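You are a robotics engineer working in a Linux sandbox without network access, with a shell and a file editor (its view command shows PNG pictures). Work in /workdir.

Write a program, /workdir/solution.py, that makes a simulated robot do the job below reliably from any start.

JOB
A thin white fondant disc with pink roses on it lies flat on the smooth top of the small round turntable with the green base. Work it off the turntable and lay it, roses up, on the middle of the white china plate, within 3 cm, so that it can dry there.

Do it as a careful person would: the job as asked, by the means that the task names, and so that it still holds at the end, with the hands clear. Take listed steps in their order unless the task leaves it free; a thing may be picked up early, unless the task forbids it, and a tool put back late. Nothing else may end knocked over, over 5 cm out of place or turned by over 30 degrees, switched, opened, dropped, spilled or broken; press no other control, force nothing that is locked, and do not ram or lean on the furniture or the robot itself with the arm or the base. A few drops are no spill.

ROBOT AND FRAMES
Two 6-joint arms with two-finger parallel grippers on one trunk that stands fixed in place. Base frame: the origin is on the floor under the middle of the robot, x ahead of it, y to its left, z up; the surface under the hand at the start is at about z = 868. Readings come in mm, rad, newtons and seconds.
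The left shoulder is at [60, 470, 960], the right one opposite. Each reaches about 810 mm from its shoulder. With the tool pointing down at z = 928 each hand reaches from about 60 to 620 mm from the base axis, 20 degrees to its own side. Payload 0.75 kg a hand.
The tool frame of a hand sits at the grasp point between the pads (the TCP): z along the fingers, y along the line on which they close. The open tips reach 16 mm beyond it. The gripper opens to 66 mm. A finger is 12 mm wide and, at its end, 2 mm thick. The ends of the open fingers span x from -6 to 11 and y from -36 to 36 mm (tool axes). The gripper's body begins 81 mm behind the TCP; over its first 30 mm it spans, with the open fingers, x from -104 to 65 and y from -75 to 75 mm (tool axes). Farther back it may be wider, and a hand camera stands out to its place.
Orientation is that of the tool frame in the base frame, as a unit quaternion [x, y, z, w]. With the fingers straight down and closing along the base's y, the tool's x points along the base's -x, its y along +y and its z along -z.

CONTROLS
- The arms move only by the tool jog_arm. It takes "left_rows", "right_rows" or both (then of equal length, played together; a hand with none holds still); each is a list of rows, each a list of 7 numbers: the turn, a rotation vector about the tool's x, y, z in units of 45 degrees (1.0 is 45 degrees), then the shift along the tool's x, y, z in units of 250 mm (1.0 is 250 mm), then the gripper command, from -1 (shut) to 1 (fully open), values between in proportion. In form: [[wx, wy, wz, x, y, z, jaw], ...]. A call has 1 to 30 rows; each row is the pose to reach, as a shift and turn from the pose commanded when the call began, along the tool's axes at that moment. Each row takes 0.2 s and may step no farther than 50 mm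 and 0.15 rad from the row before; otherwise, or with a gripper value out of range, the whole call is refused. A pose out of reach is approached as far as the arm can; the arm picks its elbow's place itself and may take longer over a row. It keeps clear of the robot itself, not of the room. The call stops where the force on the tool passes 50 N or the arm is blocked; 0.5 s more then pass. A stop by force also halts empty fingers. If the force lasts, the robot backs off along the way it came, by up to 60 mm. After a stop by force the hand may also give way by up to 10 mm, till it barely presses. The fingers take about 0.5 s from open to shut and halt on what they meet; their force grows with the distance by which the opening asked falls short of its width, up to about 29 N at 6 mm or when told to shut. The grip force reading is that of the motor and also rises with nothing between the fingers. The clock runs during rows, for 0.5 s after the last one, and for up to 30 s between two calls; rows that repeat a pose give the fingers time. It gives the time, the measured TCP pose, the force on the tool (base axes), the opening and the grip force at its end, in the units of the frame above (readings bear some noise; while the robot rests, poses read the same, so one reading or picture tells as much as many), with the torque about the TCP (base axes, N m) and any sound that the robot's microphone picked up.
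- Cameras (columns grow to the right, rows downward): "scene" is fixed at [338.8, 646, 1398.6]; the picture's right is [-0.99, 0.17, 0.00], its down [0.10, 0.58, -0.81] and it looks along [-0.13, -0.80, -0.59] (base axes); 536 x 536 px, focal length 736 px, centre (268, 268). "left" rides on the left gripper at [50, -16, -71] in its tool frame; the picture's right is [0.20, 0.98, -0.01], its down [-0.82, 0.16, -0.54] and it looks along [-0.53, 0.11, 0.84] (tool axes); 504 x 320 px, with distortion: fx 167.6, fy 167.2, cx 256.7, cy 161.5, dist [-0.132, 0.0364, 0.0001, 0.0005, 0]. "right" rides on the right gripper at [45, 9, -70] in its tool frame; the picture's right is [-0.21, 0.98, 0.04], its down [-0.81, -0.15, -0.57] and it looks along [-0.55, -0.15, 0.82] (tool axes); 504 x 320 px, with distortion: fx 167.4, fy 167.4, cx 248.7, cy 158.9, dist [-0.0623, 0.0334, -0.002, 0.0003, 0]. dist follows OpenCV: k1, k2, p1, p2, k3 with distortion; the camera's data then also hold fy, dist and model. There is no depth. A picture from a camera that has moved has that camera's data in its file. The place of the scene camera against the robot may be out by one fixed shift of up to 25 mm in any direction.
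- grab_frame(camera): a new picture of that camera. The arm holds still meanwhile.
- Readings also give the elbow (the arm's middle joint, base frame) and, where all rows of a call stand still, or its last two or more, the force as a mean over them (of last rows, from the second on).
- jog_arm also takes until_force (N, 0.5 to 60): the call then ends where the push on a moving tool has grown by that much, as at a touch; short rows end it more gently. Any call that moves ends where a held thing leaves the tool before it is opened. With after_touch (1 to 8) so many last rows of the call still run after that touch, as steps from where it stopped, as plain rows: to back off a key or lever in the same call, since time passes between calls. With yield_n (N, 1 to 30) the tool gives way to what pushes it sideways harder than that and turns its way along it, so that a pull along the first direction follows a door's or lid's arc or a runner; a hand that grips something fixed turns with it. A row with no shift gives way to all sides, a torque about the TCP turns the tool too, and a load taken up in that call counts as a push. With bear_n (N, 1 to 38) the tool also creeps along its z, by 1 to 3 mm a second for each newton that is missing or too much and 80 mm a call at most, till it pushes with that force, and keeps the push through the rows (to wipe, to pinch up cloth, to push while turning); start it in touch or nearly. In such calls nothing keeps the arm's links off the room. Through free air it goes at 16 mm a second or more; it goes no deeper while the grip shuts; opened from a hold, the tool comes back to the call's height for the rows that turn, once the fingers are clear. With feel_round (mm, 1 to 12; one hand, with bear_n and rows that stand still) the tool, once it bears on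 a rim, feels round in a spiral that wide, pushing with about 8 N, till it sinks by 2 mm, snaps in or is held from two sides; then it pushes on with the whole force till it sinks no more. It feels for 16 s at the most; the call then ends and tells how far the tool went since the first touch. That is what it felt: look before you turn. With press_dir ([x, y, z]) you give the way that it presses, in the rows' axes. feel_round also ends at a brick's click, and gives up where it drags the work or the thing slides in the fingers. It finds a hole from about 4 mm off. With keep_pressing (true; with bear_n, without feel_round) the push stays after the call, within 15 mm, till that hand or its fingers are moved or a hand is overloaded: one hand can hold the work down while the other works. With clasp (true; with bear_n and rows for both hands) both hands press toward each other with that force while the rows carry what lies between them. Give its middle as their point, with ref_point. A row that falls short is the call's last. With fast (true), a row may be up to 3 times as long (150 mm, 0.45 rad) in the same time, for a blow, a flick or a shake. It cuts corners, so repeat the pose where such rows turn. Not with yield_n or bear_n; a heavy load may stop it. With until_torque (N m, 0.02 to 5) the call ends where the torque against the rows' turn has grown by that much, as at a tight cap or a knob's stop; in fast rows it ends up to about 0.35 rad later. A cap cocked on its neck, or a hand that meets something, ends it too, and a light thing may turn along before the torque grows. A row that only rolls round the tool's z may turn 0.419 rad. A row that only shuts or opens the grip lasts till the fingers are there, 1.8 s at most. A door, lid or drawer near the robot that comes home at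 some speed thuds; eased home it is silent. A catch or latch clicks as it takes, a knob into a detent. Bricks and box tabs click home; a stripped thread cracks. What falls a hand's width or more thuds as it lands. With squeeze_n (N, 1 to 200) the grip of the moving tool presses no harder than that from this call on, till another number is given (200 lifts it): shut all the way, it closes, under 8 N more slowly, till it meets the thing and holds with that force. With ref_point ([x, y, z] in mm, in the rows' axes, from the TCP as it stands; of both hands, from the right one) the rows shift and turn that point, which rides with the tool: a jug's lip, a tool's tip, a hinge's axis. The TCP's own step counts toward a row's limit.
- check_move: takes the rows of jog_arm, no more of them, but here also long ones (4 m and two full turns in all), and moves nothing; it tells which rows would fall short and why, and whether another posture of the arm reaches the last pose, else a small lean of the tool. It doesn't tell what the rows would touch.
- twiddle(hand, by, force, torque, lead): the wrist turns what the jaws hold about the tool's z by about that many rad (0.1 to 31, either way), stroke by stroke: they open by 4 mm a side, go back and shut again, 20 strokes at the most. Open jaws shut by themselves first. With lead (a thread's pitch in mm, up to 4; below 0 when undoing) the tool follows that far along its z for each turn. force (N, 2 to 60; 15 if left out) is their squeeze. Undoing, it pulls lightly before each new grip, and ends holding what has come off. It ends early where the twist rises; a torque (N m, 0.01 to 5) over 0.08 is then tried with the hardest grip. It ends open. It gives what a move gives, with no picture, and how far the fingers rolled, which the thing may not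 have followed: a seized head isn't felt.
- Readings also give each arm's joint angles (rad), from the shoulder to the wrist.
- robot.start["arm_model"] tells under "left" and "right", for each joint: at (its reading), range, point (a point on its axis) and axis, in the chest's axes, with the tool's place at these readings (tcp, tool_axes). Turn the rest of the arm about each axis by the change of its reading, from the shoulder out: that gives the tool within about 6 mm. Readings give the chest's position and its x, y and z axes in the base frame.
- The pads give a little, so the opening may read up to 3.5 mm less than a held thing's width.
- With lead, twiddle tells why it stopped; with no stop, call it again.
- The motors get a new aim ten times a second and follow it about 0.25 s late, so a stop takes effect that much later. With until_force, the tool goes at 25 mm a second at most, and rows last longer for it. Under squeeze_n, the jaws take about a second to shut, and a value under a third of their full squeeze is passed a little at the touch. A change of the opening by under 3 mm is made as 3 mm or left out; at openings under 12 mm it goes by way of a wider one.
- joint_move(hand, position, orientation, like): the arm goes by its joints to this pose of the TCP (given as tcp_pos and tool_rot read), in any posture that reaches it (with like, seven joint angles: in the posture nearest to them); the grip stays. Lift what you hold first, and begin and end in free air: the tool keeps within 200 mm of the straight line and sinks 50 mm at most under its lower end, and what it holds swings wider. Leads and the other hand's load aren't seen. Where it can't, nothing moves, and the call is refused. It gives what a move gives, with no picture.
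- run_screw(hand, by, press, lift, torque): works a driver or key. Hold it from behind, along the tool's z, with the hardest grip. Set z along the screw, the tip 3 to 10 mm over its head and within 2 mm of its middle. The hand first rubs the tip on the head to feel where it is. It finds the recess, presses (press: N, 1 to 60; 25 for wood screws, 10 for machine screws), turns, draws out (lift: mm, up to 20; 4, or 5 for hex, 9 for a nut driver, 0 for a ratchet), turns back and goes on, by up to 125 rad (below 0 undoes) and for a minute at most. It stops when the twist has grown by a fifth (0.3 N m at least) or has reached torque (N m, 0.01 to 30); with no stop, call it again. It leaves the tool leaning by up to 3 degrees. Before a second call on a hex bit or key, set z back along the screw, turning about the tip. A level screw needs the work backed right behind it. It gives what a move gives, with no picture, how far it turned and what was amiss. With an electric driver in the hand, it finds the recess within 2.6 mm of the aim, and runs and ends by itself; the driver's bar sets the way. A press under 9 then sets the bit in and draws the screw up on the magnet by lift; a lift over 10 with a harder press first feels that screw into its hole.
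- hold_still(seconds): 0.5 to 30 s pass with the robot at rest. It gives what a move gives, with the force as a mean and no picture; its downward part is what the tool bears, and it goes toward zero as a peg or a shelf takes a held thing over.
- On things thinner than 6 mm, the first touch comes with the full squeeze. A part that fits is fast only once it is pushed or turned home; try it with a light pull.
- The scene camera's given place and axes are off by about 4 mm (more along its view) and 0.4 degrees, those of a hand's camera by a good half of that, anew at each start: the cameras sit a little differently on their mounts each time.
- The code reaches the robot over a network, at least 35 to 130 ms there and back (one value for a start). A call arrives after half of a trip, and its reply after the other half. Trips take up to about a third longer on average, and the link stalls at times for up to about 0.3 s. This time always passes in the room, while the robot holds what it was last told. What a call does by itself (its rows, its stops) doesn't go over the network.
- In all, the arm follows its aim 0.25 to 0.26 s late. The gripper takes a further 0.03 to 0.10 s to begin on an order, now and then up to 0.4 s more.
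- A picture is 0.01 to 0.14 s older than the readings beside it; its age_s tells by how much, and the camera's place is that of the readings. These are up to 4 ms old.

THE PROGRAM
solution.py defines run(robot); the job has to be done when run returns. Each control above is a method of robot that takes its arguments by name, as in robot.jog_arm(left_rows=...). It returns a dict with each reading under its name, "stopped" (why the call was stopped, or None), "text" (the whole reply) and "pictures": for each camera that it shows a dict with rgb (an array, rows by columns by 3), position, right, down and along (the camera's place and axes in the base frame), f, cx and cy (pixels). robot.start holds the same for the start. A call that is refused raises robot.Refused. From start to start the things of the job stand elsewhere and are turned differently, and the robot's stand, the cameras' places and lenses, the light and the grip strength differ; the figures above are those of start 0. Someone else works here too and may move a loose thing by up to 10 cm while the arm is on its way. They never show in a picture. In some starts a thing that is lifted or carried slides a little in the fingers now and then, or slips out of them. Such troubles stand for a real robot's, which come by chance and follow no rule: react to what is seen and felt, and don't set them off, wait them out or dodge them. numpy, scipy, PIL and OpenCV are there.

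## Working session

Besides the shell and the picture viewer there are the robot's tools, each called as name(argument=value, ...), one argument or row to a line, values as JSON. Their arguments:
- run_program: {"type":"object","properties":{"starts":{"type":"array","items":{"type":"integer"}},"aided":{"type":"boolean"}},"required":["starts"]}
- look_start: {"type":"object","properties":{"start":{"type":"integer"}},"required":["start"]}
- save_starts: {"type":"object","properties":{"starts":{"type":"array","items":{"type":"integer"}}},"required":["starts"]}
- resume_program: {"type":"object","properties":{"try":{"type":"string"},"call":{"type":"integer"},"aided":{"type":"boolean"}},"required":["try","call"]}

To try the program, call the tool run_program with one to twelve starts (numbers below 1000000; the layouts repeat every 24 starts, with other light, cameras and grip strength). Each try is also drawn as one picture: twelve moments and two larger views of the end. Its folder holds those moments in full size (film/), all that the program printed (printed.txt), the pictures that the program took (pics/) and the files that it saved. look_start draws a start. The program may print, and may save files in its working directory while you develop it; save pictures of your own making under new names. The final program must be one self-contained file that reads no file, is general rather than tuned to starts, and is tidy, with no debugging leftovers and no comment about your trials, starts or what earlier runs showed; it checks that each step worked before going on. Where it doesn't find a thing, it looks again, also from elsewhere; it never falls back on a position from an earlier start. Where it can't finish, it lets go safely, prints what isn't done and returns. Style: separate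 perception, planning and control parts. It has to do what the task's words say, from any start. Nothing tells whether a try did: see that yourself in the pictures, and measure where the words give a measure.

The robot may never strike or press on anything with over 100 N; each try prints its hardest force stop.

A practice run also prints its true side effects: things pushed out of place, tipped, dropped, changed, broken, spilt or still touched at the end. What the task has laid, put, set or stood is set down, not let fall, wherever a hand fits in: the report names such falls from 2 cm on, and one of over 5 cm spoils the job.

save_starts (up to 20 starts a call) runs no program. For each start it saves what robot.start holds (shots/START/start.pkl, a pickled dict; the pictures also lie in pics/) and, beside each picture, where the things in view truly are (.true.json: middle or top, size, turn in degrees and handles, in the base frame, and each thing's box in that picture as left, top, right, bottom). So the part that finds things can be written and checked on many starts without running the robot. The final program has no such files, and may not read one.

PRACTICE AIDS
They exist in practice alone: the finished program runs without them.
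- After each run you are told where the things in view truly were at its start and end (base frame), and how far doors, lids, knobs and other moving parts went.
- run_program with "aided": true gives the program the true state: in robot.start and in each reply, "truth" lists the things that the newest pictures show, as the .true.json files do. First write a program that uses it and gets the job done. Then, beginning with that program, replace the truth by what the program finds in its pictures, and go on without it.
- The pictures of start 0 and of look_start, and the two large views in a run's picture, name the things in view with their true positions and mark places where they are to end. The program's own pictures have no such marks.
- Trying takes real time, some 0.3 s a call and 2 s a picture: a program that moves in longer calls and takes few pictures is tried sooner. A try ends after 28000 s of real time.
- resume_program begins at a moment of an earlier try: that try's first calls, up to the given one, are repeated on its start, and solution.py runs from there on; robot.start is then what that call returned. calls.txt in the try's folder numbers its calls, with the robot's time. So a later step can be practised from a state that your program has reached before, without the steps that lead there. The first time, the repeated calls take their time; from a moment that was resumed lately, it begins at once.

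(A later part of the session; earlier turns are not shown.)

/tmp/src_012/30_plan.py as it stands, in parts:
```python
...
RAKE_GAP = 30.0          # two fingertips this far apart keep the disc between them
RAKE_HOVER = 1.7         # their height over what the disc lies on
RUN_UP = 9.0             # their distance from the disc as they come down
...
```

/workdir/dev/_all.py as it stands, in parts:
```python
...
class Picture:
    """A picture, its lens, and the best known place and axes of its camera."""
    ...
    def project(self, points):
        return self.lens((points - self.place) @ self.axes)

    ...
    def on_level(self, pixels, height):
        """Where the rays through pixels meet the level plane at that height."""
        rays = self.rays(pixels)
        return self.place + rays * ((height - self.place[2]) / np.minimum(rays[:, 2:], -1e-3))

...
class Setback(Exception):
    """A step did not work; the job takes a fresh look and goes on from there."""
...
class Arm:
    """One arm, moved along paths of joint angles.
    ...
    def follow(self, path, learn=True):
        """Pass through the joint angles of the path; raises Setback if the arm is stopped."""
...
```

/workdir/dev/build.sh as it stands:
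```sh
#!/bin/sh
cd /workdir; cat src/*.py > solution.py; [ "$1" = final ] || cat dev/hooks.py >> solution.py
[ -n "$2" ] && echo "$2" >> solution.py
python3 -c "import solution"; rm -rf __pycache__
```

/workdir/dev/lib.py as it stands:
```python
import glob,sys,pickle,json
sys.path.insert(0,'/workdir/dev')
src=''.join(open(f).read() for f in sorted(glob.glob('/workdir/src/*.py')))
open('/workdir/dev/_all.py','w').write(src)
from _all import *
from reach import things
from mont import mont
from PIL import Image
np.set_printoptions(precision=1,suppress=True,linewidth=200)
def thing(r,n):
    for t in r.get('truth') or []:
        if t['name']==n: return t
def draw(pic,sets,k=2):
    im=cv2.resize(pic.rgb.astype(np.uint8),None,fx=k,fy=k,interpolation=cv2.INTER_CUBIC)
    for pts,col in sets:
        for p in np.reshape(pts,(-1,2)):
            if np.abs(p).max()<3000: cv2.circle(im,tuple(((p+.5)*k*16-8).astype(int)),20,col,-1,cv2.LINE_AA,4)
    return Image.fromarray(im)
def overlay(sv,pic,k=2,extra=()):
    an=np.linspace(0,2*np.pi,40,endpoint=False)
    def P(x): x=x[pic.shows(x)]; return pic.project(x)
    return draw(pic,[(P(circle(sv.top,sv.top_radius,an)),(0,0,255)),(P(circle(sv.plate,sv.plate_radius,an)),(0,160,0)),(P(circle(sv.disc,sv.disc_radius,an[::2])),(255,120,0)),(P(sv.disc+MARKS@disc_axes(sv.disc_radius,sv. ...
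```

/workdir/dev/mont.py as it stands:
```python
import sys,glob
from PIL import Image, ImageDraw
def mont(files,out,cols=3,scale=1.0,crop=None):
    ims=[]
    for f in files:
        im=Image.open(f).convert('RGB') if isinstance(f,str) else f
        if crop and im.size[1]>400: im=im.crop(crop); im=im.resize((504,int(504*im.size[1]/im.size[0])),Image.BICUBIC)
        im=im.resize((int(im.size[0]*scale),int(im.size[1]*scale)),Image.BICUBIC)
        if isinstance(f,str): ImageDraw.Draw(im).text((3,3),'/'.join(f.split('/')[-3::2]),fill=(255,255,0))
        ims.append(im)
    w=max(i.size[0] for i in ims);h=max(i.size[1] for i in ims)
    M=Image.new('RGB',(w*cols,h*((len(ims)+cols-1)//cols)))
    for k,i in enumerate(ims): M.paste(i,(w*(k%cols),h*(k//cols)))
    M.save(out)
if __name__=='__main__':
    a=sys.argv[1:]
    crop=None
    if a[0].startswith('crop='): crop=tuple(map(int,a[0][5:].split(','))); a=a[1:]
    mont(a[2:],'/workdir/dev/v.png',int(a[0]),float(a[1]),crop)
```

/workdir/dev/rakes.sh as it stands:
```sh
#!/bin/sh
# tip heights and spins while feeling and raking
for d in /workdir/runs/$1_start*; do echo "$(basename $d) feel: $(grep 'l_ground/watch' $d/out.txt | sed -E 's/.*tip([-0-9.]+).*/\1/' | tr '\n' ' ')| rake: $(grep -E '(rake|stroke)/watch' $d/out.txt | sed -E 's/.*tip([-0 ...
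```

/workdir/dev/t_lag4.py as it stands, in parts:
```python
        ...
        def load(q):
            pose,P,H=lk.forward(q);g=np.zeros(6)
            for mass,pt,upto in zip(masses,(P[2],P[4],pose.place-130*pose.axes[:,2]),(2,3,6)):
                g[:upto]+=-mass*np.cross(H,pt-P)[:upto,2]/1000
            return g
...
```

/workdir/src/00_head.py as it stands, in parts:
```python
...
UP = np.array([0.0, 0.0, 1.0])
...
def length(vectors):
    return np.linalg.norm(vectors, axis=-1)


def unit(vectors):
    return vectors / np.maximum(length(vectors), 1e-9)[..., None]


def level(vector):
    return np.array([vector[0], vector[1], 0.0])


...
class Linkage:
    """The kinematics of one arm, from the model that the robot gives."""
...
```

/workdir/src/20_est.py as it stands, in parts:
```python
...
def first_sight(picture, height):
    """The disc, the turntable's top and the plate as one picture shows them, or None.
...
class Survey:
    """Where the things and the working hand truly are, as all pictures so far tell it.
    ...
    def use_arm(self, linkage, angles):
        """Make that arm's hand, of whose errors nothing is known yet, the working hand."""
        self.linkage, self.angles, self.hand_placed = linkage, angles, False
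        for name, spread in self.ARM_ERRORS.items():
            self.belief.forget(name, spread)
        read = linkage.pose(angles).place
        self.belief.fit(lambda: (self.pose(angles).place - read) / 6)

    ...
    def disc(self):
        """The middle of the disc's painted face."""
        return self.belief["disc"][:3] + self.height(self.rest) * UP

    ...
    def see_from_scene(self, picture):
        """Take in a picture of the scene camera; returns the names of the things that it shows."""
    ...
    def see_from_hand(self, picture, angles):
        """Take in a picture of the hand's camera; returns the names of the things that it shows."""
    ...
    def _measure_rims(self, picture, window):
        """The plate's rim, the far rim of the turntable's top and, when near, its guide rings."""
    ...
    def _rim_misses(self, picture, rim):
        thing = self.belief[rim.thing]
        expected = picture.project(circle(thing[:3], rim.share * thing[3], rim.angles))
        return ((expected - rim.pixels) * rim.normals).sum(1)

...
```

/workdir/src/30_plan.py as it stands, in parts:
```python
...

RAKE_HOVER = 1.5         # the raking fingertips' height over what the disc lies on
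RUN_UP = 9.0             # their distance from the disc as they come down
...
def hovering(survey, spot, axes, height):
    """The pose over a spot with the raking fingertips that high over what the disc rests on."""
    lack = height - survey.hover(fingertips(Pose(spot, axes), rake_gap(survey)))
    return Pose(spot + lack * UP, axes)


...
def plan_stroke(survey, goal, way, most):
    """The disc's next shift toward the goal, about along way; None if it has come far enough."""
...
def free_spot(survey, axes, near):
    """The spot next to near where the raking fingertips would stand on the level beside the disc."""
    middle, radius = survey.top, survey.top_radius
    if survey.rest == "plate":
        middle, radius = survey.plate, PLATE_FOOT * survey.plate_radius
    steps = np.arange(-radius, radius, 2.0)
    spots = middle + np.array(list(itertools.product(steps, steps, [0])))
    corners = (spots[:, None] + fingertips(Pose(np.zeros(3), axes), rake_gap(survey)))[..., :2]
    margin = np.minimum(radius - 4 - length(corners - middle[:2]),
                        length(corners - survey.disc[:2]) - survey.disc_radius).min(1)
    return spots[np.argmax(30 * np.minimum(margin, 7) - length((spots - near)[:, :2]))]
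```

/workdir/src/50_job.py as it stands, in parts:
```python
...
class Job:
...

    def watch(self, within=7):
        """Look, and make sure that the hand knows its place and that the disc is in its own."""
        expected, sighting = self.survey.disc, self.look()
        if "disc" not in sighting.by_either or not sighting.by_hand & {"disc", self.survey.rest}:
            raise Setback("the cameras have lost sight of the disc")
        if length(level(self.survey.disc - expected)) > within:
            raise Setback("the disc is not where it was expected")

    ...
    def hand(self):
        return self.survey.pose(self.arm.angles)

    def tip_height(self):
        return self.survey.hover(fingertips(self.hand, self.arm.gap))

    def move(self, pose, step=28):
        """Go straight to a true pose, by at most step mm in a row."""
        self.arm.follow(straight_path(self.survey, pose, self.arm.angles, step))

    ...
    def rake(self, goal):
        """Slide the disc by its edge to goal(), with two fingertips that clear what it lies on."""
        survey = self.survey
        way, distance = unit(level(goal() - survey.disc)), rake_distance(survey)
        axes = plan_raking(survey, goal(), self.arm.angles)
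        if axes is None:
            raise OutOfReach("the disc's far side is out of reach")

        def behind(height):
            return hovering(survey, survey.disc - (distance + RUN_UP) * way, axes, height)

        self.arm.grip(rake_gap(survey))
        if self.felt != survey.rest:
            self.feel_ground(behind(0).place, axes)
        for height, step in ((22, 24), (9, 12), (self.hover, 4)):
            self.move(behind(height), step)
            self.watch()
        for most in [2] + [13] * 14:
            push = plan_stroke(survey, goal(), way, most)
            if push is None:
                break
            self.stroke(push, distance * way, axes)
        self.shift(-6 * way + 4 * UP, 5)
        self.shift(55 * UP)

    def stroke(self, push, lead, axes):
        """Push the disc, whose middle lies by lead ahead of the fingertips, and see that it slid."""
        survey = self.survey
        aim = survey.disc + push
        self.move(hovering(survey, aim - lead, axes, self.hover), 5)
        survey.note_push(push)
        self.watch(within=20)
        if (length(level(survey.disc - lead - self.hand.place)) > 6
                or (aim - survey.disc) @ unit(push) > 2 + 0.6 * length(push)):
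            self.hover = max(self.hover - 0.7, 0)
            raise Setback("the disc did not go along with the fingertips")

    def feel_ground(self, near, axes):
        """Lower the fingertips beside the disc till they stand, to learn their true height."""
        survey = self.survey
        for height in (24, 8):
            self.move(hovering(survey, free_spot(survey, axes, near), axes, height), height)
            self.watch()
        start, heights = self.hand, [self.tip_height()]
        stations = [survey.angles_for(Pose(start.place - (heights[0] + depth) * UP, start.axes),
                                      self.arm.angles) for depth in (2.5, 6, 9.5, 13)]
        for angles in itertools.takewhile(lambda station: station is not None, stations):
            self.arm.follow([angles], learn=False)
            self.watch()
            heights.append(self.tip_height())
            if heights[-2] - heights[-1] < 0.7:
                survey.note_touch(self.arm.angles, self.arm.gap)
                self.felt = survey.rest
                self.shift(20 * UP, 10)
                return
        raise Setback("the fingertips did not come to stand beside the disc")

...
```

View /workdir/dev/v.png

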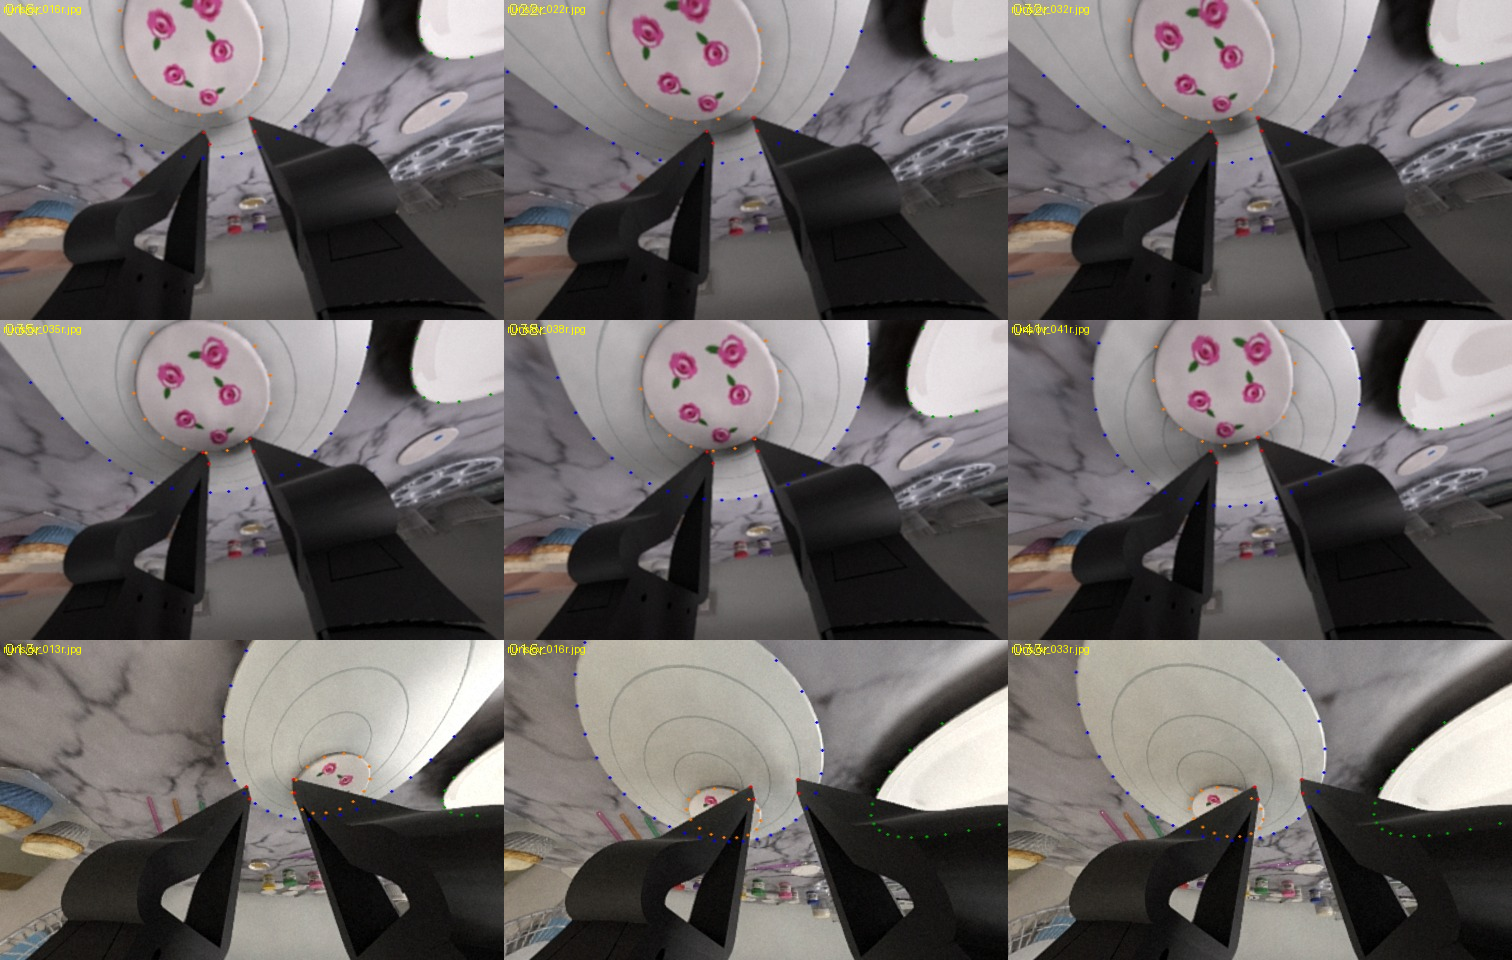

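```bash
cd /workdir/dev && ./rakes.sh 017; python3 - <<'E'
import glob,re,numpy as np
pairs=[];first=[];allz=[];tips=[]
for f in sorted(glob.glob('/workdir/runs/01[3-7]_start*/out.txt')):
    prev=None;L=open(f).read().split('\n')
    for i,l in enumerate(L):
        if 'move rake/stroke' in l and ' top d' in L[i+1]:
            e=float(re.search(r'err \[(.*?)\]',l).group(1).split()[2]);t=float(re.search(r'tip([-0-9.]+)',L[i+1]).group(1))
            if prev is None: first.append((e,t))
            else: pairs.append((*prev,e,t))
            prev=(e,t)
        elif 'move' in l: prev=None
P=np.array(pairs);F=np.array(first)
print(len(P),P.mean(0),P.std(0));print(np.corrcoef(P.T).round(2));print(F.mean(0),F.std(0))
print(np.histogram(P[:,3],np.arange(-1,5,.5)))
E
```

```text
017_start100 feel: 23.1 11.1 0.7 0.7 | rake: 21.2 10.5 2.8 1.3 1.4 0.2 1.5 1.2 
017_start101 feel: 22.2 9.8 0.4 0.4 | rake: 21.5 8.5 4.1 0.8 1.5 2.2 2.4 22.4 11.1 1.3 0.8 1.0 0.4 0.9 1.3 
017_start102 feel: 24.4 12.4 0.6 -0.4 -0.3 | rake: 22.0 9.4 1.7 1.7 1.8 1.3 2.1 2.3 
017_start103 feel: 24.2 7.2 0.2 -0.3 | rake: 20.5 8.7 3.1 3.0 1.8 1.7 2.1 1.3 1.1 
017_start104 feel: 22.7 7.8 0.2 0.2 | rake: 22.5 8.8 2.4 2.4 1.6 1.6 22.2 9.7 0.7 1.5 1.6 1.9 2.4 1.9 1.7 1.9 
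017_start105 feel: 25.9 9.4 -0.6 -0.9 | rake: 21.5 8.8 0.9 1.6 2.4 1.7 18.6 10.1 0.3 0.3 0.4 1.0 0.5 1.5 1.2 
017_start108 feel: 23.9 7.1 23.2 7.7 24.8 7.6 0.3 0.4 | rake: 22.2 9.8 2.6 1.9 1.6 1.5 1.7 20.6 10.6 2.4 0.8 1.7 1.8 1.7 1.1 1.0 
017_start111 feel: 24.4 6.8 1.7 1.4 | rake: 20.5 10.1 1.7 0.7 1.0 1.8 2.4 1.9 22.0 6.8 0.6 2.5 1.9 2.3 0.9 1.5 2.1 
017_start115 feel: 23.8 8.6 1.5 1.1 | rake: 22.0 9.1 2.9 0.8 0.2 0.8 23.8 9.7 1.7 -0.1 0.2 1.8 0.9 
017_start118 feel: 25.2 7.4 0.4 0.4 | rake: 20.3 9.6 1.7 2.5 0.9 2.1 1.9 1.0 2.2 1.4 
017_start97 feel: 27.9 24.2 8.2 0.6 0.0 | rake: 21.5 10.0 2.3 1.9 1.4 1.4 2.5 1.1 1.7 
017_start98 feel: 23.8 22.8 8.4 0.8 0.8 | rake: 22.9 9.2 0.5 2.5 2.4 2.5 1.7 0.8 2.2 
262 [0.23129771 1.60496183 0.25839695 1.64427481] [0.77243384 0.82712495 0.70903796 0.78386986]
[[1.   0.9  0.62 0.54]
 [0.9  1.   0.59 0.65]
 [0.62 0.59 1.   0.89]
 [0.54 0.65 0.89 1.  ]]
[0.25438596 1.58070175] [1.03501338 1.04637027]
(array([ 0,  0, 17, 26, 65, 75, 46, 17, 12,  1,  1]), array([-1. , -0.5,  0. ,  0.5,  1. ,  1.5,  2. ,  2.5,  3. ,  3.5,  4. ,
        4.5]))
```

```bash
cd /workdir/dev && cat ed.py && grep -n "trim\|may_hide" ../src/*.py; python3 - <<'E'
import re
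def sub(f,a,b):
    p='/workdir/src/'+f;s=open(p).read()
    if b in s and a not in s: print('already',a[:30]);return
    assert s.count(a)==1,(a,s.count(a));open(p,'w').write(s.replace(a,b))
sub('30_plan.py','RAKE_HOVER = 1.5 ','RAKE_HOVER = 1.7 ')
sub('30_plan.py','''    """The spot next to near where the raking fingertips would stand on the level beside the disc."""
''','''    """The spot next to near where the raking fingertips would stand on the level beside the disc.

    One in line with the disc is preferred, since neither finger hides it there.
    """
''')
sub('30_plan.py','''    return spots[np.argmax(30 * np.minimum(margin, 7) - length((spots - near)[:, :2]))]
''','''    detour = length((spots - near)[:, :2]) + 0.6 * np.abs((spots - survey.disc) @ axes[:, 1])
    return spots[np.argmax(30 * np.minimum(margin, 7) - detour)]
''')
sub('50_job.py','''    def watch(self, within=7):
''','''    def watch(self, within=7, may_hide=False):
''')
sub('50_job.py','''        if "disc" not in sighting.by_either or not sighting.by_hand & {"disc", self.survey.rest}:
            raise Setback("the cameras have lost sight of the disc")
''','''        if not sighting.by_hand & {"disc", self.survey.rest}:
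            raise Setback("the hand's camera has lost sight of the work")
        if "disc" not in sighting.by_either and not may_hide:
            raise Setback("the cameras have lost sight of the disc")
''')
sub('50_job.py','''        for most in [2] + [13] * 14:
            push = plan_stroke(survey, goal(), way, most)
            if push is None:
                break
            self.stroke(push, distance * way, axes)
''','''        trim = 0.0
        for number in range(15):
            push = plan_stroke(survey, goal(), way, 13 if number else 2)
            if push is None:
                break
            self.stroke(push, distance * way, axes, self.hover + trim)
            trim = np.clip(0.7 * (self.hover + trim - self.tip_height()), -1.3, 1.3)
''')
sub('50_job.py','''    def stroke(self, push, lead, axes):
''','''    def stroke(self, push, lead, axes, height):
''')
sub('50_job.py','''aim - lead, axes, self.hover), 5)''','''aim - lead, axes, height), 5)''')
sub('50_job.py','''        if (length(level(survey.disc - lead - self.hand.place)) > 6
                or (aim - survey.disc) @ unit(push) > 2 + 0.6 * length(push)):
            self.hover = max(self.hover - 0.7, 0)
            raise Setback("the disc did not go along with the fingertips")
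''','''        slip = level(survey.disc - lead - self.hand.place)
        if slip @ unit(lead) < -6 or (aim - survey.disc) @ unit(push) > 2 + 0.6 * length(push):
            self.hover = max(self.hover - 0.7, 0)
            raise Setback("the disc did not go along with the fingertips")
        if length(slip) > 6:
            raise Setback("the disc has strayed from the fingertips")
''')
sub('50_job.py','''            self.move(hovering(survey, free_spot(survey, axes, near), axes, height), height)
            self.watch()
''','''            near = free_spot(survey, axes, near)
            self.move(hovering(survey, near, axes, height), height)
            self.watch(may_hide=True)
''')
sub('50_job.py','''            self.arm.follow([angles], learn=False)
            self.watch()
''','''            self.arm.follow([angles], learn=False)
            self.watch(may_hide=True)
''')
E
./build.sh dev
```

```text
def sub(f,*pairs):
    f='/workdir/'+f;s=open(f).read()
    for a,b in pairs:
        assert a in s,(f,a)
        s=s.replace(a,b)
    open(f,'w').write(s)
def cut(f,a,b,new):
    f='/workdir/'+f;s=open(f).read();i=s.index(a);j=s.index(b,i) if b else len(s)
    open(f,'w').write(s[:i]+new+s[j:])
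```

save_starts(
  starts=[200,201,202,203,204,205,206,207,208,209,210,211,212,213,214,215,216,217,218,219],
)

```text
shots/200: start.pkl, pics/000_scene.true.json, pics/000_right.true.json, pics/000_left.true.json
shots/201: start.pkl, pics/000_scene.true.json, pics/000_right.true.json, pics/000_left.true.json
shots/202: start.pkl, pics/000_scene.true.json, pics/000_right.true.json, pics/000_left.true.json
shots/203: start.pkl, pics/000_scene.true.json, pics/000_right.true.json, pics/000_left.true.json
shots/204: start.pkl, pics/000_scene.true.json, pics/000_right.true.json, pics/000_left.true.json
shots/205: start.pkl, pics/000_scene.true.json, pics/000_right.true.json, pics/000_left.true.json
shots/206: start.pkl, pics/000_scene.true.json, pics/000_right.true.json, pics/000_left.true.json
shots/207: start.pkl, pics/000_scene.true.json, pics/000_right.true.json, pics/000_left.true.json
shots/208: start.pkl, pics/000_scene.true.json, pics/000_right.true.json, pics/000_left.true.json
shots/209: start.pkl, pics/000_scene.true.json, pics/000_right.true.json, pics/000_left.true.json
shots/210: start.pkl, pics/000_scene.true.json, pics/000_right.true.json, pics/000_left.true.json
shots/211: start.pkl, pics/000_scene.true.json, pics/000_right.true.json, pics/000_left.true.json
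shots/212: start.pkl, pics/000_scene.true.json, pics/000_right.true.json, pics/000_left.true.json
shots/213: start.pkl, pics/000_scene.true.json, pics/000_right.true.json, pics/000_left.true.json
shots/214: start.pkl, pics/000_scene.true.json, pics/000_right.true.json, pics/000_left.true.json
shots/215: start.pkl, pics/000_scene.true.json, pics/000_right.true.json, pics/000_left.true.json
shots/216: start.pkl, pics/000_scene.true.json, pics/000_right.true.json, pics/000_left.true.json
shots/217: start.pkl, pics/000_scene.true.json, pics/000_right.true.json, pics/000_left.true.json
shots/218: start.pkl, pics/000_scene.true.json, pics/000_right.true.json, pics/000_left.true.json
shots/219: start.pkl, pics/000_scene.true.json, pics/000_right.true.json, pics/000_left.true.json
```

save_starts(
  starts=[220,221,222,223,224,225,226,227,228,229,230,231,232,233,234,235,236,237,238,239],
)

```text
shots/220: start.pkl, pics/000_scene.true.json, pics/000_right.true.json, pics/000_left.true.json
shots/221: start.pkl, pics/000_scene.true.json, pics/000_right.true.json, pics/000_left.true.json
shots/222: start.pkl, pics/000_scene.true.json, pics/000_right.true.json, pics/000_left.true.json
shots/223: start.pkl, pics/000_scene.true.json, pics/000_right.true.json, pics/000_left.true.json
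shots/224: start.pkl, pics/000_scene.true.json, pics/000_right.true.json, pics/000_left.true.json
shots/225: start.pkl, pics/000_scene.true.json, pics/000_right.true.json, pics/000_left.true.json
shots/226: start.pkl, pics/000_scene.true.json, pics/000_right.true.json, pics/000_left.true.json
shots/227: start.pkl, pics/000_scene.true.json, pics/000_right.true.json, pics/000_left.true.json
shots/228: start.pkl, pics/000_scene.true.json, pics/000_right.true.json, pics/000_left.true.json
shots/229: start.pkl, pics/000_scene.true.json, pics/000_right.true.json, pics/000_left.true.json
shots/230: start.pkl, pics/000_scene.true.json, pics/000_right.true.json, pics/000_left.true.json
shots/231: start.pkl, pics/000_scene.true.json, pics/000_right.true.json, pics/000_left.true.json
shots/232: start.pkl, pics/000_scene.true.json, pics/000_right.true.json, pics/000_left.true.json
shots/233: start.pkl, pics/000_scene.true.json, pics/000_right.true.json, pics/000_left.true.json
shots/234: start.pkl, pics/000_scene.true.json, pics/000_right.true.json, pics/000_left.true.json
shots/235: start.pkl, pics/000_scene.true.json, pics/000_right.true.json, pics/000_left.true.json
shots/236: start.pkl, pics/000_scene.true.json, pics/000_right.true.json, pics/000_left.true.json
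shots/237: start.pkl, pics/000_scene.true.json, pics/000_right.true.json, pics/000_left.true.json
shots/238: start.pkl, pics/000_scene.true.json, pics/000_right.true.json, pics/000_left.true.json
shots/239: start.pkl, pics/000_scene.true.json, pics/000_right.true.json, pics/000_left.true.json
```

```bash
cd /workdir && ls -t dev | head -40; ls shots | wc -l; ls shots/200 shots/200/pics; head -c 600 shots/200/pics/*scene.true.json
```

```text
v.png
_all.py
replay.py
t_plan.py
t_lag4.py
rakes.sh
t_lag3.py
t_lag2.py
mklag.py
t_lag.py
show.sh
t_score.py
mkset.py
hooks.py
lib.py
ed.py
t_fing.py
crop.py
build.sh
t_m.py
t_round.py
t_carve.py
t_hand.py
t_err.py
t_pnp.py
t_prof.py
t_find.py
M.npy
tmpl.py
cam.py
track.py
reach.py
kin.py
mont.py
base.py
h0.png
m1.png
m0.png
summ.py
64
shots/200:
pics
start.pkl

shots/200/pics:
000_left.json
000_left.png
000_left.true.json
000_right.json
000_right.png
000_right.true.json
000_scene.json
000_scene.png
000_scene.true.json
{"time_s": 0.0, "things": [{"name": "pink rose topper", "centre": [429.0, 368.0, 1016.0], "size": [71.0, 70.0, 5.0], "yaw": -71.0, "tilt": 0, "foot_top_z": [1013.0, 1018.0], "box": [280, 303, 311, 330]}, {"name": "side plate", "centre": [456.0, 674.0, 972.0], "size": [211.0, 208.0, 22.0], "yaw": -73.0, "tilt": 0, "foot_top_z": [961.0, 983.0], "box": [364, 353, 465, 448]}, {"name": "turntable plate", "centre": [444.0, 349.0, 1008.0], "handles": [[360.0, 344.0, 1009.0]], "moves": "turns", "axis": [0.0, 0.0, 1.0], "pivot": [444.0, 349.0, 961.0], "now": 0.0, "shut_open": [0.0, 360.0], "box": [248,
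```

```bash
cd /workdir/dev && cat > t_first.py <<'E'
from lib import *
from multiprocessing import Pool
import time
def one(n):
    st=pickle.load(open(f'/workdir/shots/{n}/start.pkl','rb'));T={}
    for c in ('scene','left','right'):
        for t in json.load(open(f'/workdir/shots/{n}/pics/000_{c}.true.json'))['things']: T[t['name']]=t
    h=min(Linkage(st,s).hand.place[2] for s in ('left','right'))-130
    out='%3d L%2d'%(n,n%24)
    for c in ('scene','left','right'):
        p=Picture(st['pictures'][c]);s=first_sight(p,h)
        if not s: out+=' | %s none            '%c[0];continue
        e=[]
        for (m,_),k,dz in zip(s,('pink rose topper','turntable plate','side plate'),(2,5.5,10)):
            t=np.array(T[k]['centre'])+dz*UP
            e.append(length(p.on_level(p.project(m),t[2])[0]-t))
        out+=' | %s %3.0f %3.0f %3.0f %s'%(c[0],*e,'BAD!' if max(e)>12 else '    ')
    return out
if __name__=='__main__':
    ns=sorted(int(d.split('/')[-1]) for d in glob.glob('/workdir/shots/*'))
    with Pool(4) as P:
        for o in P.imap(one,[n for n in ns if n>=int(sys.argv[1])]): print(o)
E
OMP_NUM_THREADS=1 python3 t_first.py 200
```

```text
200 L 8 | s  10  11  10      | l none             | r none            
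201 L 9 | s   7   8   4      | l none             | r  15  14  22 BAD!
202 L10 | s   3   4   2      | l  20  17 102 BAD! | r none            
203 L11 | s   7   7   6      | l none             | r none            
204 L12 | s   6   5   4      | l  11  13  18 BAD! | r  15  16  16 BAD!
205 L13 | s   8   9   5      | l  28  29  26 BAD! | r  10  10  14 BAD!multiprocessing.pool.RemoteTraceback: 
"""
Traceback (most recent call last):
  File "/workdir/dev/t_first.py", line 15, in one
    t=np.array(T[k]['centre'])+dz*UP
               ~^^^
KeyError: 'turntable plate'
"""

The above exception was the direct cause of the following exception:

Traceback (most recent call last):
  File "/workdir/dev/t_first.py", line 22, in <module>
    for o in P.imap(one,[n for n in ns if n>=int(sys.argv[1])]): print(o)
             ~~~~~~^^^^^^^^^^^^^^^^^^^^^^^^^^^^^^^^^^^^^^^^^^^^
KeyError: 'turntable plate'
```

```bash
cd /workdir/dev && sed -i "s/            t=np.array(T\[k\]/            if k not in T: e.append(-1);continue\n            t=np.array(T[k]/; s/max(e)>12/max(e)>(14 if c=='scene' else 35)/" t_first.py && OMP_NUM_THREADS=1 python3 t_first.py 200
```

```text
200 L 8 | s  10  11  10      | l none             | r none            
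201 L 9 | s   7   8   4      | l none             | r  15  14  22     
202 L10 | s   3   4   2      | l  20  17 102 BAD! | r none            
203 L11 | s   7   7   6      | l none             | r none            
204 L12 | s   6   5   4      | l  11  13  18      | r  15  16  16     
205 L13 | s   8   9   5      | l  28  29  26      | r  10  10  14     
206 L14 | s   7  -1   5      | l none             | r none            
207 L15 | s  12   8  16 BAD! | l none             | r  11  12  13     
208 L16 | s  17  19  16 BAD! | l none             | r  18  20  14     
209 L17 | s   4   3   1      | l none             | r none            
210 L18 | s  20  21  11 BAD! | l none             | r none            
211 L19 | s   1   2   2      | l none             | r  11  10  24     
212 L20 | s  10  11  14 BAD! | l  19  20  18      | r   3   4  16     
213 L21 | s  11  10  10      | l none             | r  17  22  14     
214 L22 | s  15  14  14 BAD! | l  33  29  22      | r none            
215 L23 | s  11   8   2      | l none             | r none            
216 L 0 | s  18  18  18 BAD! | l none             | r   3   8 370 BAD!
217 L 1 | s  24  25  17 BAD! | l none             | r   9   8  18     
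218 L 2 | s  13  14   6      | l none             | r none            
219 L 3 | s   3   4   7      | l   6   7   7      | r   8   9  15     
220 L 4 | s  13  13  18 BAD! | l none             | r  13  14  49 BAD!
221 L 5 | s  11  13  15 BAD! | l none             | r none            
222 L 6 | s   8   4  11      | l none             | r none            
223 L 7 | s  15  18   6 BAD! | l none             | r  24  22  37 BAD!
224 L 8 | s   4   5   5      | l  11  18 162 BAD! | r none            
225 L 9 | s  12  15   5 BAD! | l none             | r none            
226 L10 | s   5   6   5      | l  28  24 117 BAD! | r none            
227 L11 | s  13  11  16 BAD! | l none             | r  30  34  23     
228 L12 | s  19  18  12 BAD! | l  11  13  17      | r  13  15  19     
229 L13 | s   7   7   7      | l  32  33  30      | r   8  11  12     
230 L14 | s  14  15  15 BAD! | l none             | r none            
231 L15 | s  16  16  12 BAD! | l none             | r  12  11   2     
232 L16 | s  15  15   8 BAD! | l none             | r none            
233 L17 | s   7   7   7      | l none             | r none            
234 L18 | s   5   8   7      | l none             | r none            
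235 L19 | s   5   7   1      | l  12  25  10      | r  13  11  29     
236 L20 | s  13  13  12      | l  18  18  17      | r   9   7  28     
237 L21 | s  12  14  13      | l none             | r none            
238 L22 | s  17  20  10 BAD! | l none             | r none            
239 L23 | s  13  13  20 BAD! | l none             | r  19  17  29     
```

```bash
cd /workdir/dev && cat > t_first2.py <<'E'
from lib import *
from multiprocessing import Pool
INFO=[]
_f=Survey._fit
def ff(s,*a):
    r=_f(s,*a);INFO.append([len(x.angles) for x in r]);return r
Survey._fit=ff
class R: pass
def one(n):
    st=pickle.load(open(f'/workdir/shots/{n}/start.pkl','rb'));T={}
    for c in ('scene','left','right'):
        for t in json.load(open(f'/workdir/shots/{n}/pics/000_{c}.true.json'))['things']: T[t['name']]=t
    h=min(Linkage(st,s).hand.place[2] for s in ('left','right'))-130
    out='%3d dh%4.0f'%(n,h-T['pink rose topper']['centre'][2]);r=R();r.start=st
    for c in ('scene','left','right'):
        p=Picture(st['pictures'][c]);s=first_sight(p,h)
        if not s: continue
        sv=Survey(s)
        if c=='scene': seen=sv.see_from_scene(p)
        else:
            a=Arm(r,c);sv.use_arm(a.linkage,a.angles);seen=sv.see_from_hand(p,a.angles)
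        d=(sv.plate-sv.disc)[:2]*T['pink rose topper']['size'][0]/2/sv.disc_radius-(np.array(T['side plate']['centre'])-T['pink rose topper']['centre'])[:2]
        out+=' | %s e%3.0f %s'%(c[0],length(d),INFO[-1][:2])
    return out
if __name__=='__main__':
    ns=sorted(int(d.split('/')[-1]) for d in glob.glob('/workdir/shots/*'))
    with Pool(4) as P:
        for o in P.imap(one,[n for n in ns if n>=int(sys.argv[1])]): print(o)
E
OMP_NUM_THREADS=1 python3 t_first2.py 0; python3 - <<'E'
import pickle,json
for n in range(24):
    st=pickle.load(open(f'/workdir/shots/{n}/start.pkl','rb'));T={}
    for c in ('scene','left','right'):
        for t in json.load(open(f'/workdir/shots/{n}/pics/000_{c}.true.json'))['things']: T[t['name']]=t
    f=lambda v:[round(x) for x in v]
    tall=[(t['name'][:5],f(t['centre'][:2]),round(t['foot_top_z'][1])) for t in T.values() if 'foot_top_z' in t and t['foot_top_z'][1]>T['side plate']['centre'][2]+90 and t['centre'][0]<620]
    print(n,f(st['left_tcp_pos']),f(st['right_tcp_pos']),f(T['pink rose topper']['centre']),f(T['side plate']['centre'][:2]),tall)
E
```

```text
  0 dh -26 | s e  6 [70, 37] | l e 14 [52, 33]
  1 dh -32 | s e  3 [25, 35] | r e  7 [17, 48]
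  2 dh   6 | s e  2 [47, 29] | r e 18 [14, 21]
  3 dh  65 | s e  5 [29, 33] | l e  8 [54, 35] | r e 11 [40, 54]
  4 dh -30 | s e  0 [39, 40] | r e  6 [23, 36]
  5 dh -41 | s e  2 [47, 34]
  6 dh -30 | s e  3 [38, 44]
  7 dh  -4 | s e  2 [26, 37]
  8 dh -33 | s e  3 [58, 40]
  9 dh -25 | s e  3 [41, 36] | l e 16 [50, 0] | r e 11 [8, 60]
 10 dh -34 | s e  2 [65, 29] | l e  5 [36, 41]
 11 dh  10 | s e  4 [49, 36] | r e 16 [13, 32]
 12 dh  78 | s e  6 [33, 40] | l e  3 [57, 21] | r e  4 [50, 45]
 13 dh  45 | s e  5 [62, 39] | l e  4 [59, 29]
 14 dh  21 | s e  3 [24, 40]
 15 dh  50 | s e  2 [39, 29] | l e  9 [61, 25] | r e  9 [52, 45]
 16 dh -28 | s e  4 [70, 39]
 17 dh -28 | s e  3 [37, 31] | r e 18 [14, 0]
 18 dh -31 | s e  1 [49, 37]
 19 dh  21 | s e  3 [36, 39] | l e 12 [54, 22] | r e  4 [26, 46]
 20 dh  53 | s e  3 [44, 39] | l e  7 [50, 18] | r e 11 [61, 46]
 21 dh -27 | s e  2 [44, 32] | r e  6 [0, 46]
 22 dh -28 | s e  2 [64, 20] | l e  2 [61, 25] | r e  2 [38, 37]
 23 dh -33 | s e  3 [69, 38] | r e 10 [29, 30]
200 dh -27 | s e  3 [58, 38]
201 dh -25 | s e  4 [46, 40] | r e 50 [7, 60]
202 dh -34 | s e  1 [59, 37] | l e122 [0, 27]
203 dh   8 | s e  8 [50, 22]
204 dh  36 | s e  3 [47, 40] | l e  5 [61, 44] | r e  3 [23, 46]
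205 dh  65 | s e  3 [45, 40] | l e  6 [60, 42] | r e  3 [45, 38]
206 dh   1 | s e  2 [28, 29]
207 dh  17 | s e  0 [40, 40] | r e 10 [44, 45]
208 dh -28 | s e  1 [55, 38] | r e  1 [13, 41]
209 dh -39 | s e  2 [67, 32]
210 dh -32 | s e  1 [37, 40]
211 dh -28 | s e  2 [50, 41] | r e  6 [8, 45]
212 dh  54 | s e  2 [59, 40] | l e  5 [64, 32] | r e 10 [56, 50]
213 dh -28 | s e  2 [47, 41] | r e 18 [0, 55]
214 dh  21 | s e  1 [46, 41] | l e  3 [47, 26]
215 dh -31 | s e  3 [53, 40]
216 dh -25 | s e  3 [32, 33] | r e375 [0, 40]
217 dh -31 | s e  1 [32, 39] | r e  6 [13, 44]
218 dh -28 | s e  0 [42, 27]
219 dh  74 | s e  6 [41, 39] | l e  8 [64, 42] | r e 11 [31, 41]
220 dh -31 | s e  2 [44, 45] | r e 37 [0, 47]
221 dh -29 | s e  3 [61, 30]
222 dh -30 | s e  2 [33, 27]
223 dh  -6 | s e  3 [63, 39] | r e 21 [36, 44]
224 dh  -4 | s e  4 [65, 30] | l e162 [18, 34]
225 dh -25 | s e  3 [72, 39]
226 dh -34 | s e  2 [62, 36] | l e142 [0, 30]
227 dh  19 | s e  4 [48, 36] | r e  7 [35, 28]
228 dh  24 | s e  5 [48, 38] | l e  6 [65, 44] | r e  4 [34, 46]
229 dh  54 | s e  3 [51, 40] | l e  5 [55, 23] | r e  3 [35, 42]
230 dh -33 | s e  1 [46, 33]
231 dh  11 | s e  1 [32, 30] | r e  8 [0, 39]
232 dh -28 | s e  2 [55, 39]
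233 dh -10 | s e  4 [72, 38]
234 dh -32 | s e  5 [0, 42]
235 dh  -7 | s e  1 [30, 40] | l e 13 [47, 0] | r e 22 [17, 40]
236 dh  23 | s e  3 [53, 39] | l e  9 [61, 43] | r e  8 [16, 57]
237 dh -27 | s e  5 [61, 38]
238 dh -41 | s e  2 [57, 39]
239 dh -33 | s e  3 [69, 40] | r e 14 [24, 45]
0 [298, 193, 1116] [346, -76, 1037] [360, -76, 917] [335, 161] [('washi', [440, 533], 1095)]
1 [341, 99, 1044] [309, -174, 1079] [403, -144, 930] [322, 71] []
2 [268, 111, 1078] [326, -137, 1042] [437, -146, 890] [437, 141] [('washi', [514, -476], 1057)]
3 [322, 148, 1050] [339, -102, 1021] [374, -92, 811] [334, 138] []
4 [300, 188, 1128] [271, -103, 1150] [403, -96, 1011] [384, 175] [('washi', [537, 432], 1203)]
5 [269, 111, 1095] [345, -699, 1084] [525, -65, 979] [480, 136] []
6 [273, 98, 1104] [305, -181, 1103] [396, -127, 987] [385, 96] [('washi', [598, 324], 1174)]
7 [263, 125, 1094] [362, -210, 1046] [423, -139, 904] [410, 112] [('washi', [548, -419], 1075)]
8 [145, 725, 1129] [300, -469, 1158] [429, 368, 1016] [456, 674] []
9 [319, 153, 1040] [339, -101, 1038] [367, -111, 918] [414, 166] [('washi', [591, 399], 1097)]
10 [342, 418, 1166] [301, -470, 1158] [416, 428, 1046] [385, 667] [('washi', [606, 370], 1249)]
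11 [379, 177, 979] [341, -92, 983] [475, -79, 823] [427, 159] []
12 [320, 153, 1050] [318, -156, 1051] [422, -118, 826] [357, 107] []
13 [344, 85, 1037] [323, -146, 1006] [426, -156, 815] [443, 61] []
14 [300, 470, 1178] [242, -341, 1183] [463, -385, 1012] [427, -170] [('washi', [429, -596], 1207)]
15 [314, 165, 1038] [374, -188, 1022] [388, -136, 825] [432, 125] [('washi', [490, 481], 978)]
16 [280, 76, 1074] [348, -231, 1075] [410, -192, 956] [408, 40] []
17 [314, 164, 1109] [329, -128, 1049] [420, -88, 931] [359, 132] []
18 [263, 124, 1148] [308, -176, 1148] [417, -168, 1033] [475, 121] []
19 [319, 154, 1066] [316, -160, 1081] [382, -118, 899] [361, 101] []
20 [370, 195, 1004] [365, -204, 1039] [409, -110, 805] [405, 98] []
21 [267, 115, 1084] [319, -153, 1036] [409, -130, 918] [401, 113] []
22 [340, 100, 996] [306, -178, 1118] [436, -114, 878] [467, 92] []
23 [288, 38, 1055] [320, -270, 1098] [543, -288, 942] [494, 65] [('washi', [598, -466], 1115)]
```

```bash
cd /workdir/dev && OMP_NUM_THREADS=1 python3 - <<'E'
from lib import *
st=pickle.load(open('/workdir/shots/234/start.pkl','rb'))
h=min(Linkage(st,s).hand.place[2] for s in ('left','right'))-130
p=Picture(st['pictures']['scene']);s=first_sight(p,h);print(s)
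sv=Survey(s);a=overlay(sv,p,2)
for i in range(3):
    p=Picture(st['pictures']['scene']);print(sv.see_from_scene(p),sv.plate,sv.plate_radius,sv.top,sv.top_radius)
rims=sv._measure_rims(p,4);print(sv._rim_misses(p,rims[0]))
b=overlay(sv,p,2);c=draw(p,[(rims[0].pixels,(255,0,0))],2)
x,y=(p.project(sv.plate)*2).astype(int)
mont([im.crop((x-200,y-220,x+200,y+180)) for im in (a,b,c)],'/workdir/dev/v.png',3)
E
```

```text
((array([ 434.9, -184. , 1076.5]), np.float64(-1.5839800856218869)), (array([ 449.9, -164. , 1072.1]), np.float64(78.69999999999993)), (array([ 487.4,   71. , 1043.1]), np.float64(91.8)))
{'top', 'disc'} [ 487.4   71.  1046.5] 91.8 [ 452.5 -168.  1075.5] 80.30046207272203
{'top', 'plate', 'disc'} [ 484.1   73.9 1046.4] 91.56527244158808 [ 453.  -168.4 1075.4] 80.29717711733967
{'top', 'plate', 'disc'} [ 484.6   73.6 1046.2] 91.65312573662774 [ 453.3 -168.6 1075.2] 80.29287078182004
[-3.5 -2.5 -2.  -2.  -1.5 -1.5 -1.2 -0.5  1.2 -0.2 -0.3 -0.3  0.   0.2  0.5  2.2  2.2  0.3  0.7  0.3  0.5  0.   0.  -0.3 -0.5 -0.5 -1. ]
```

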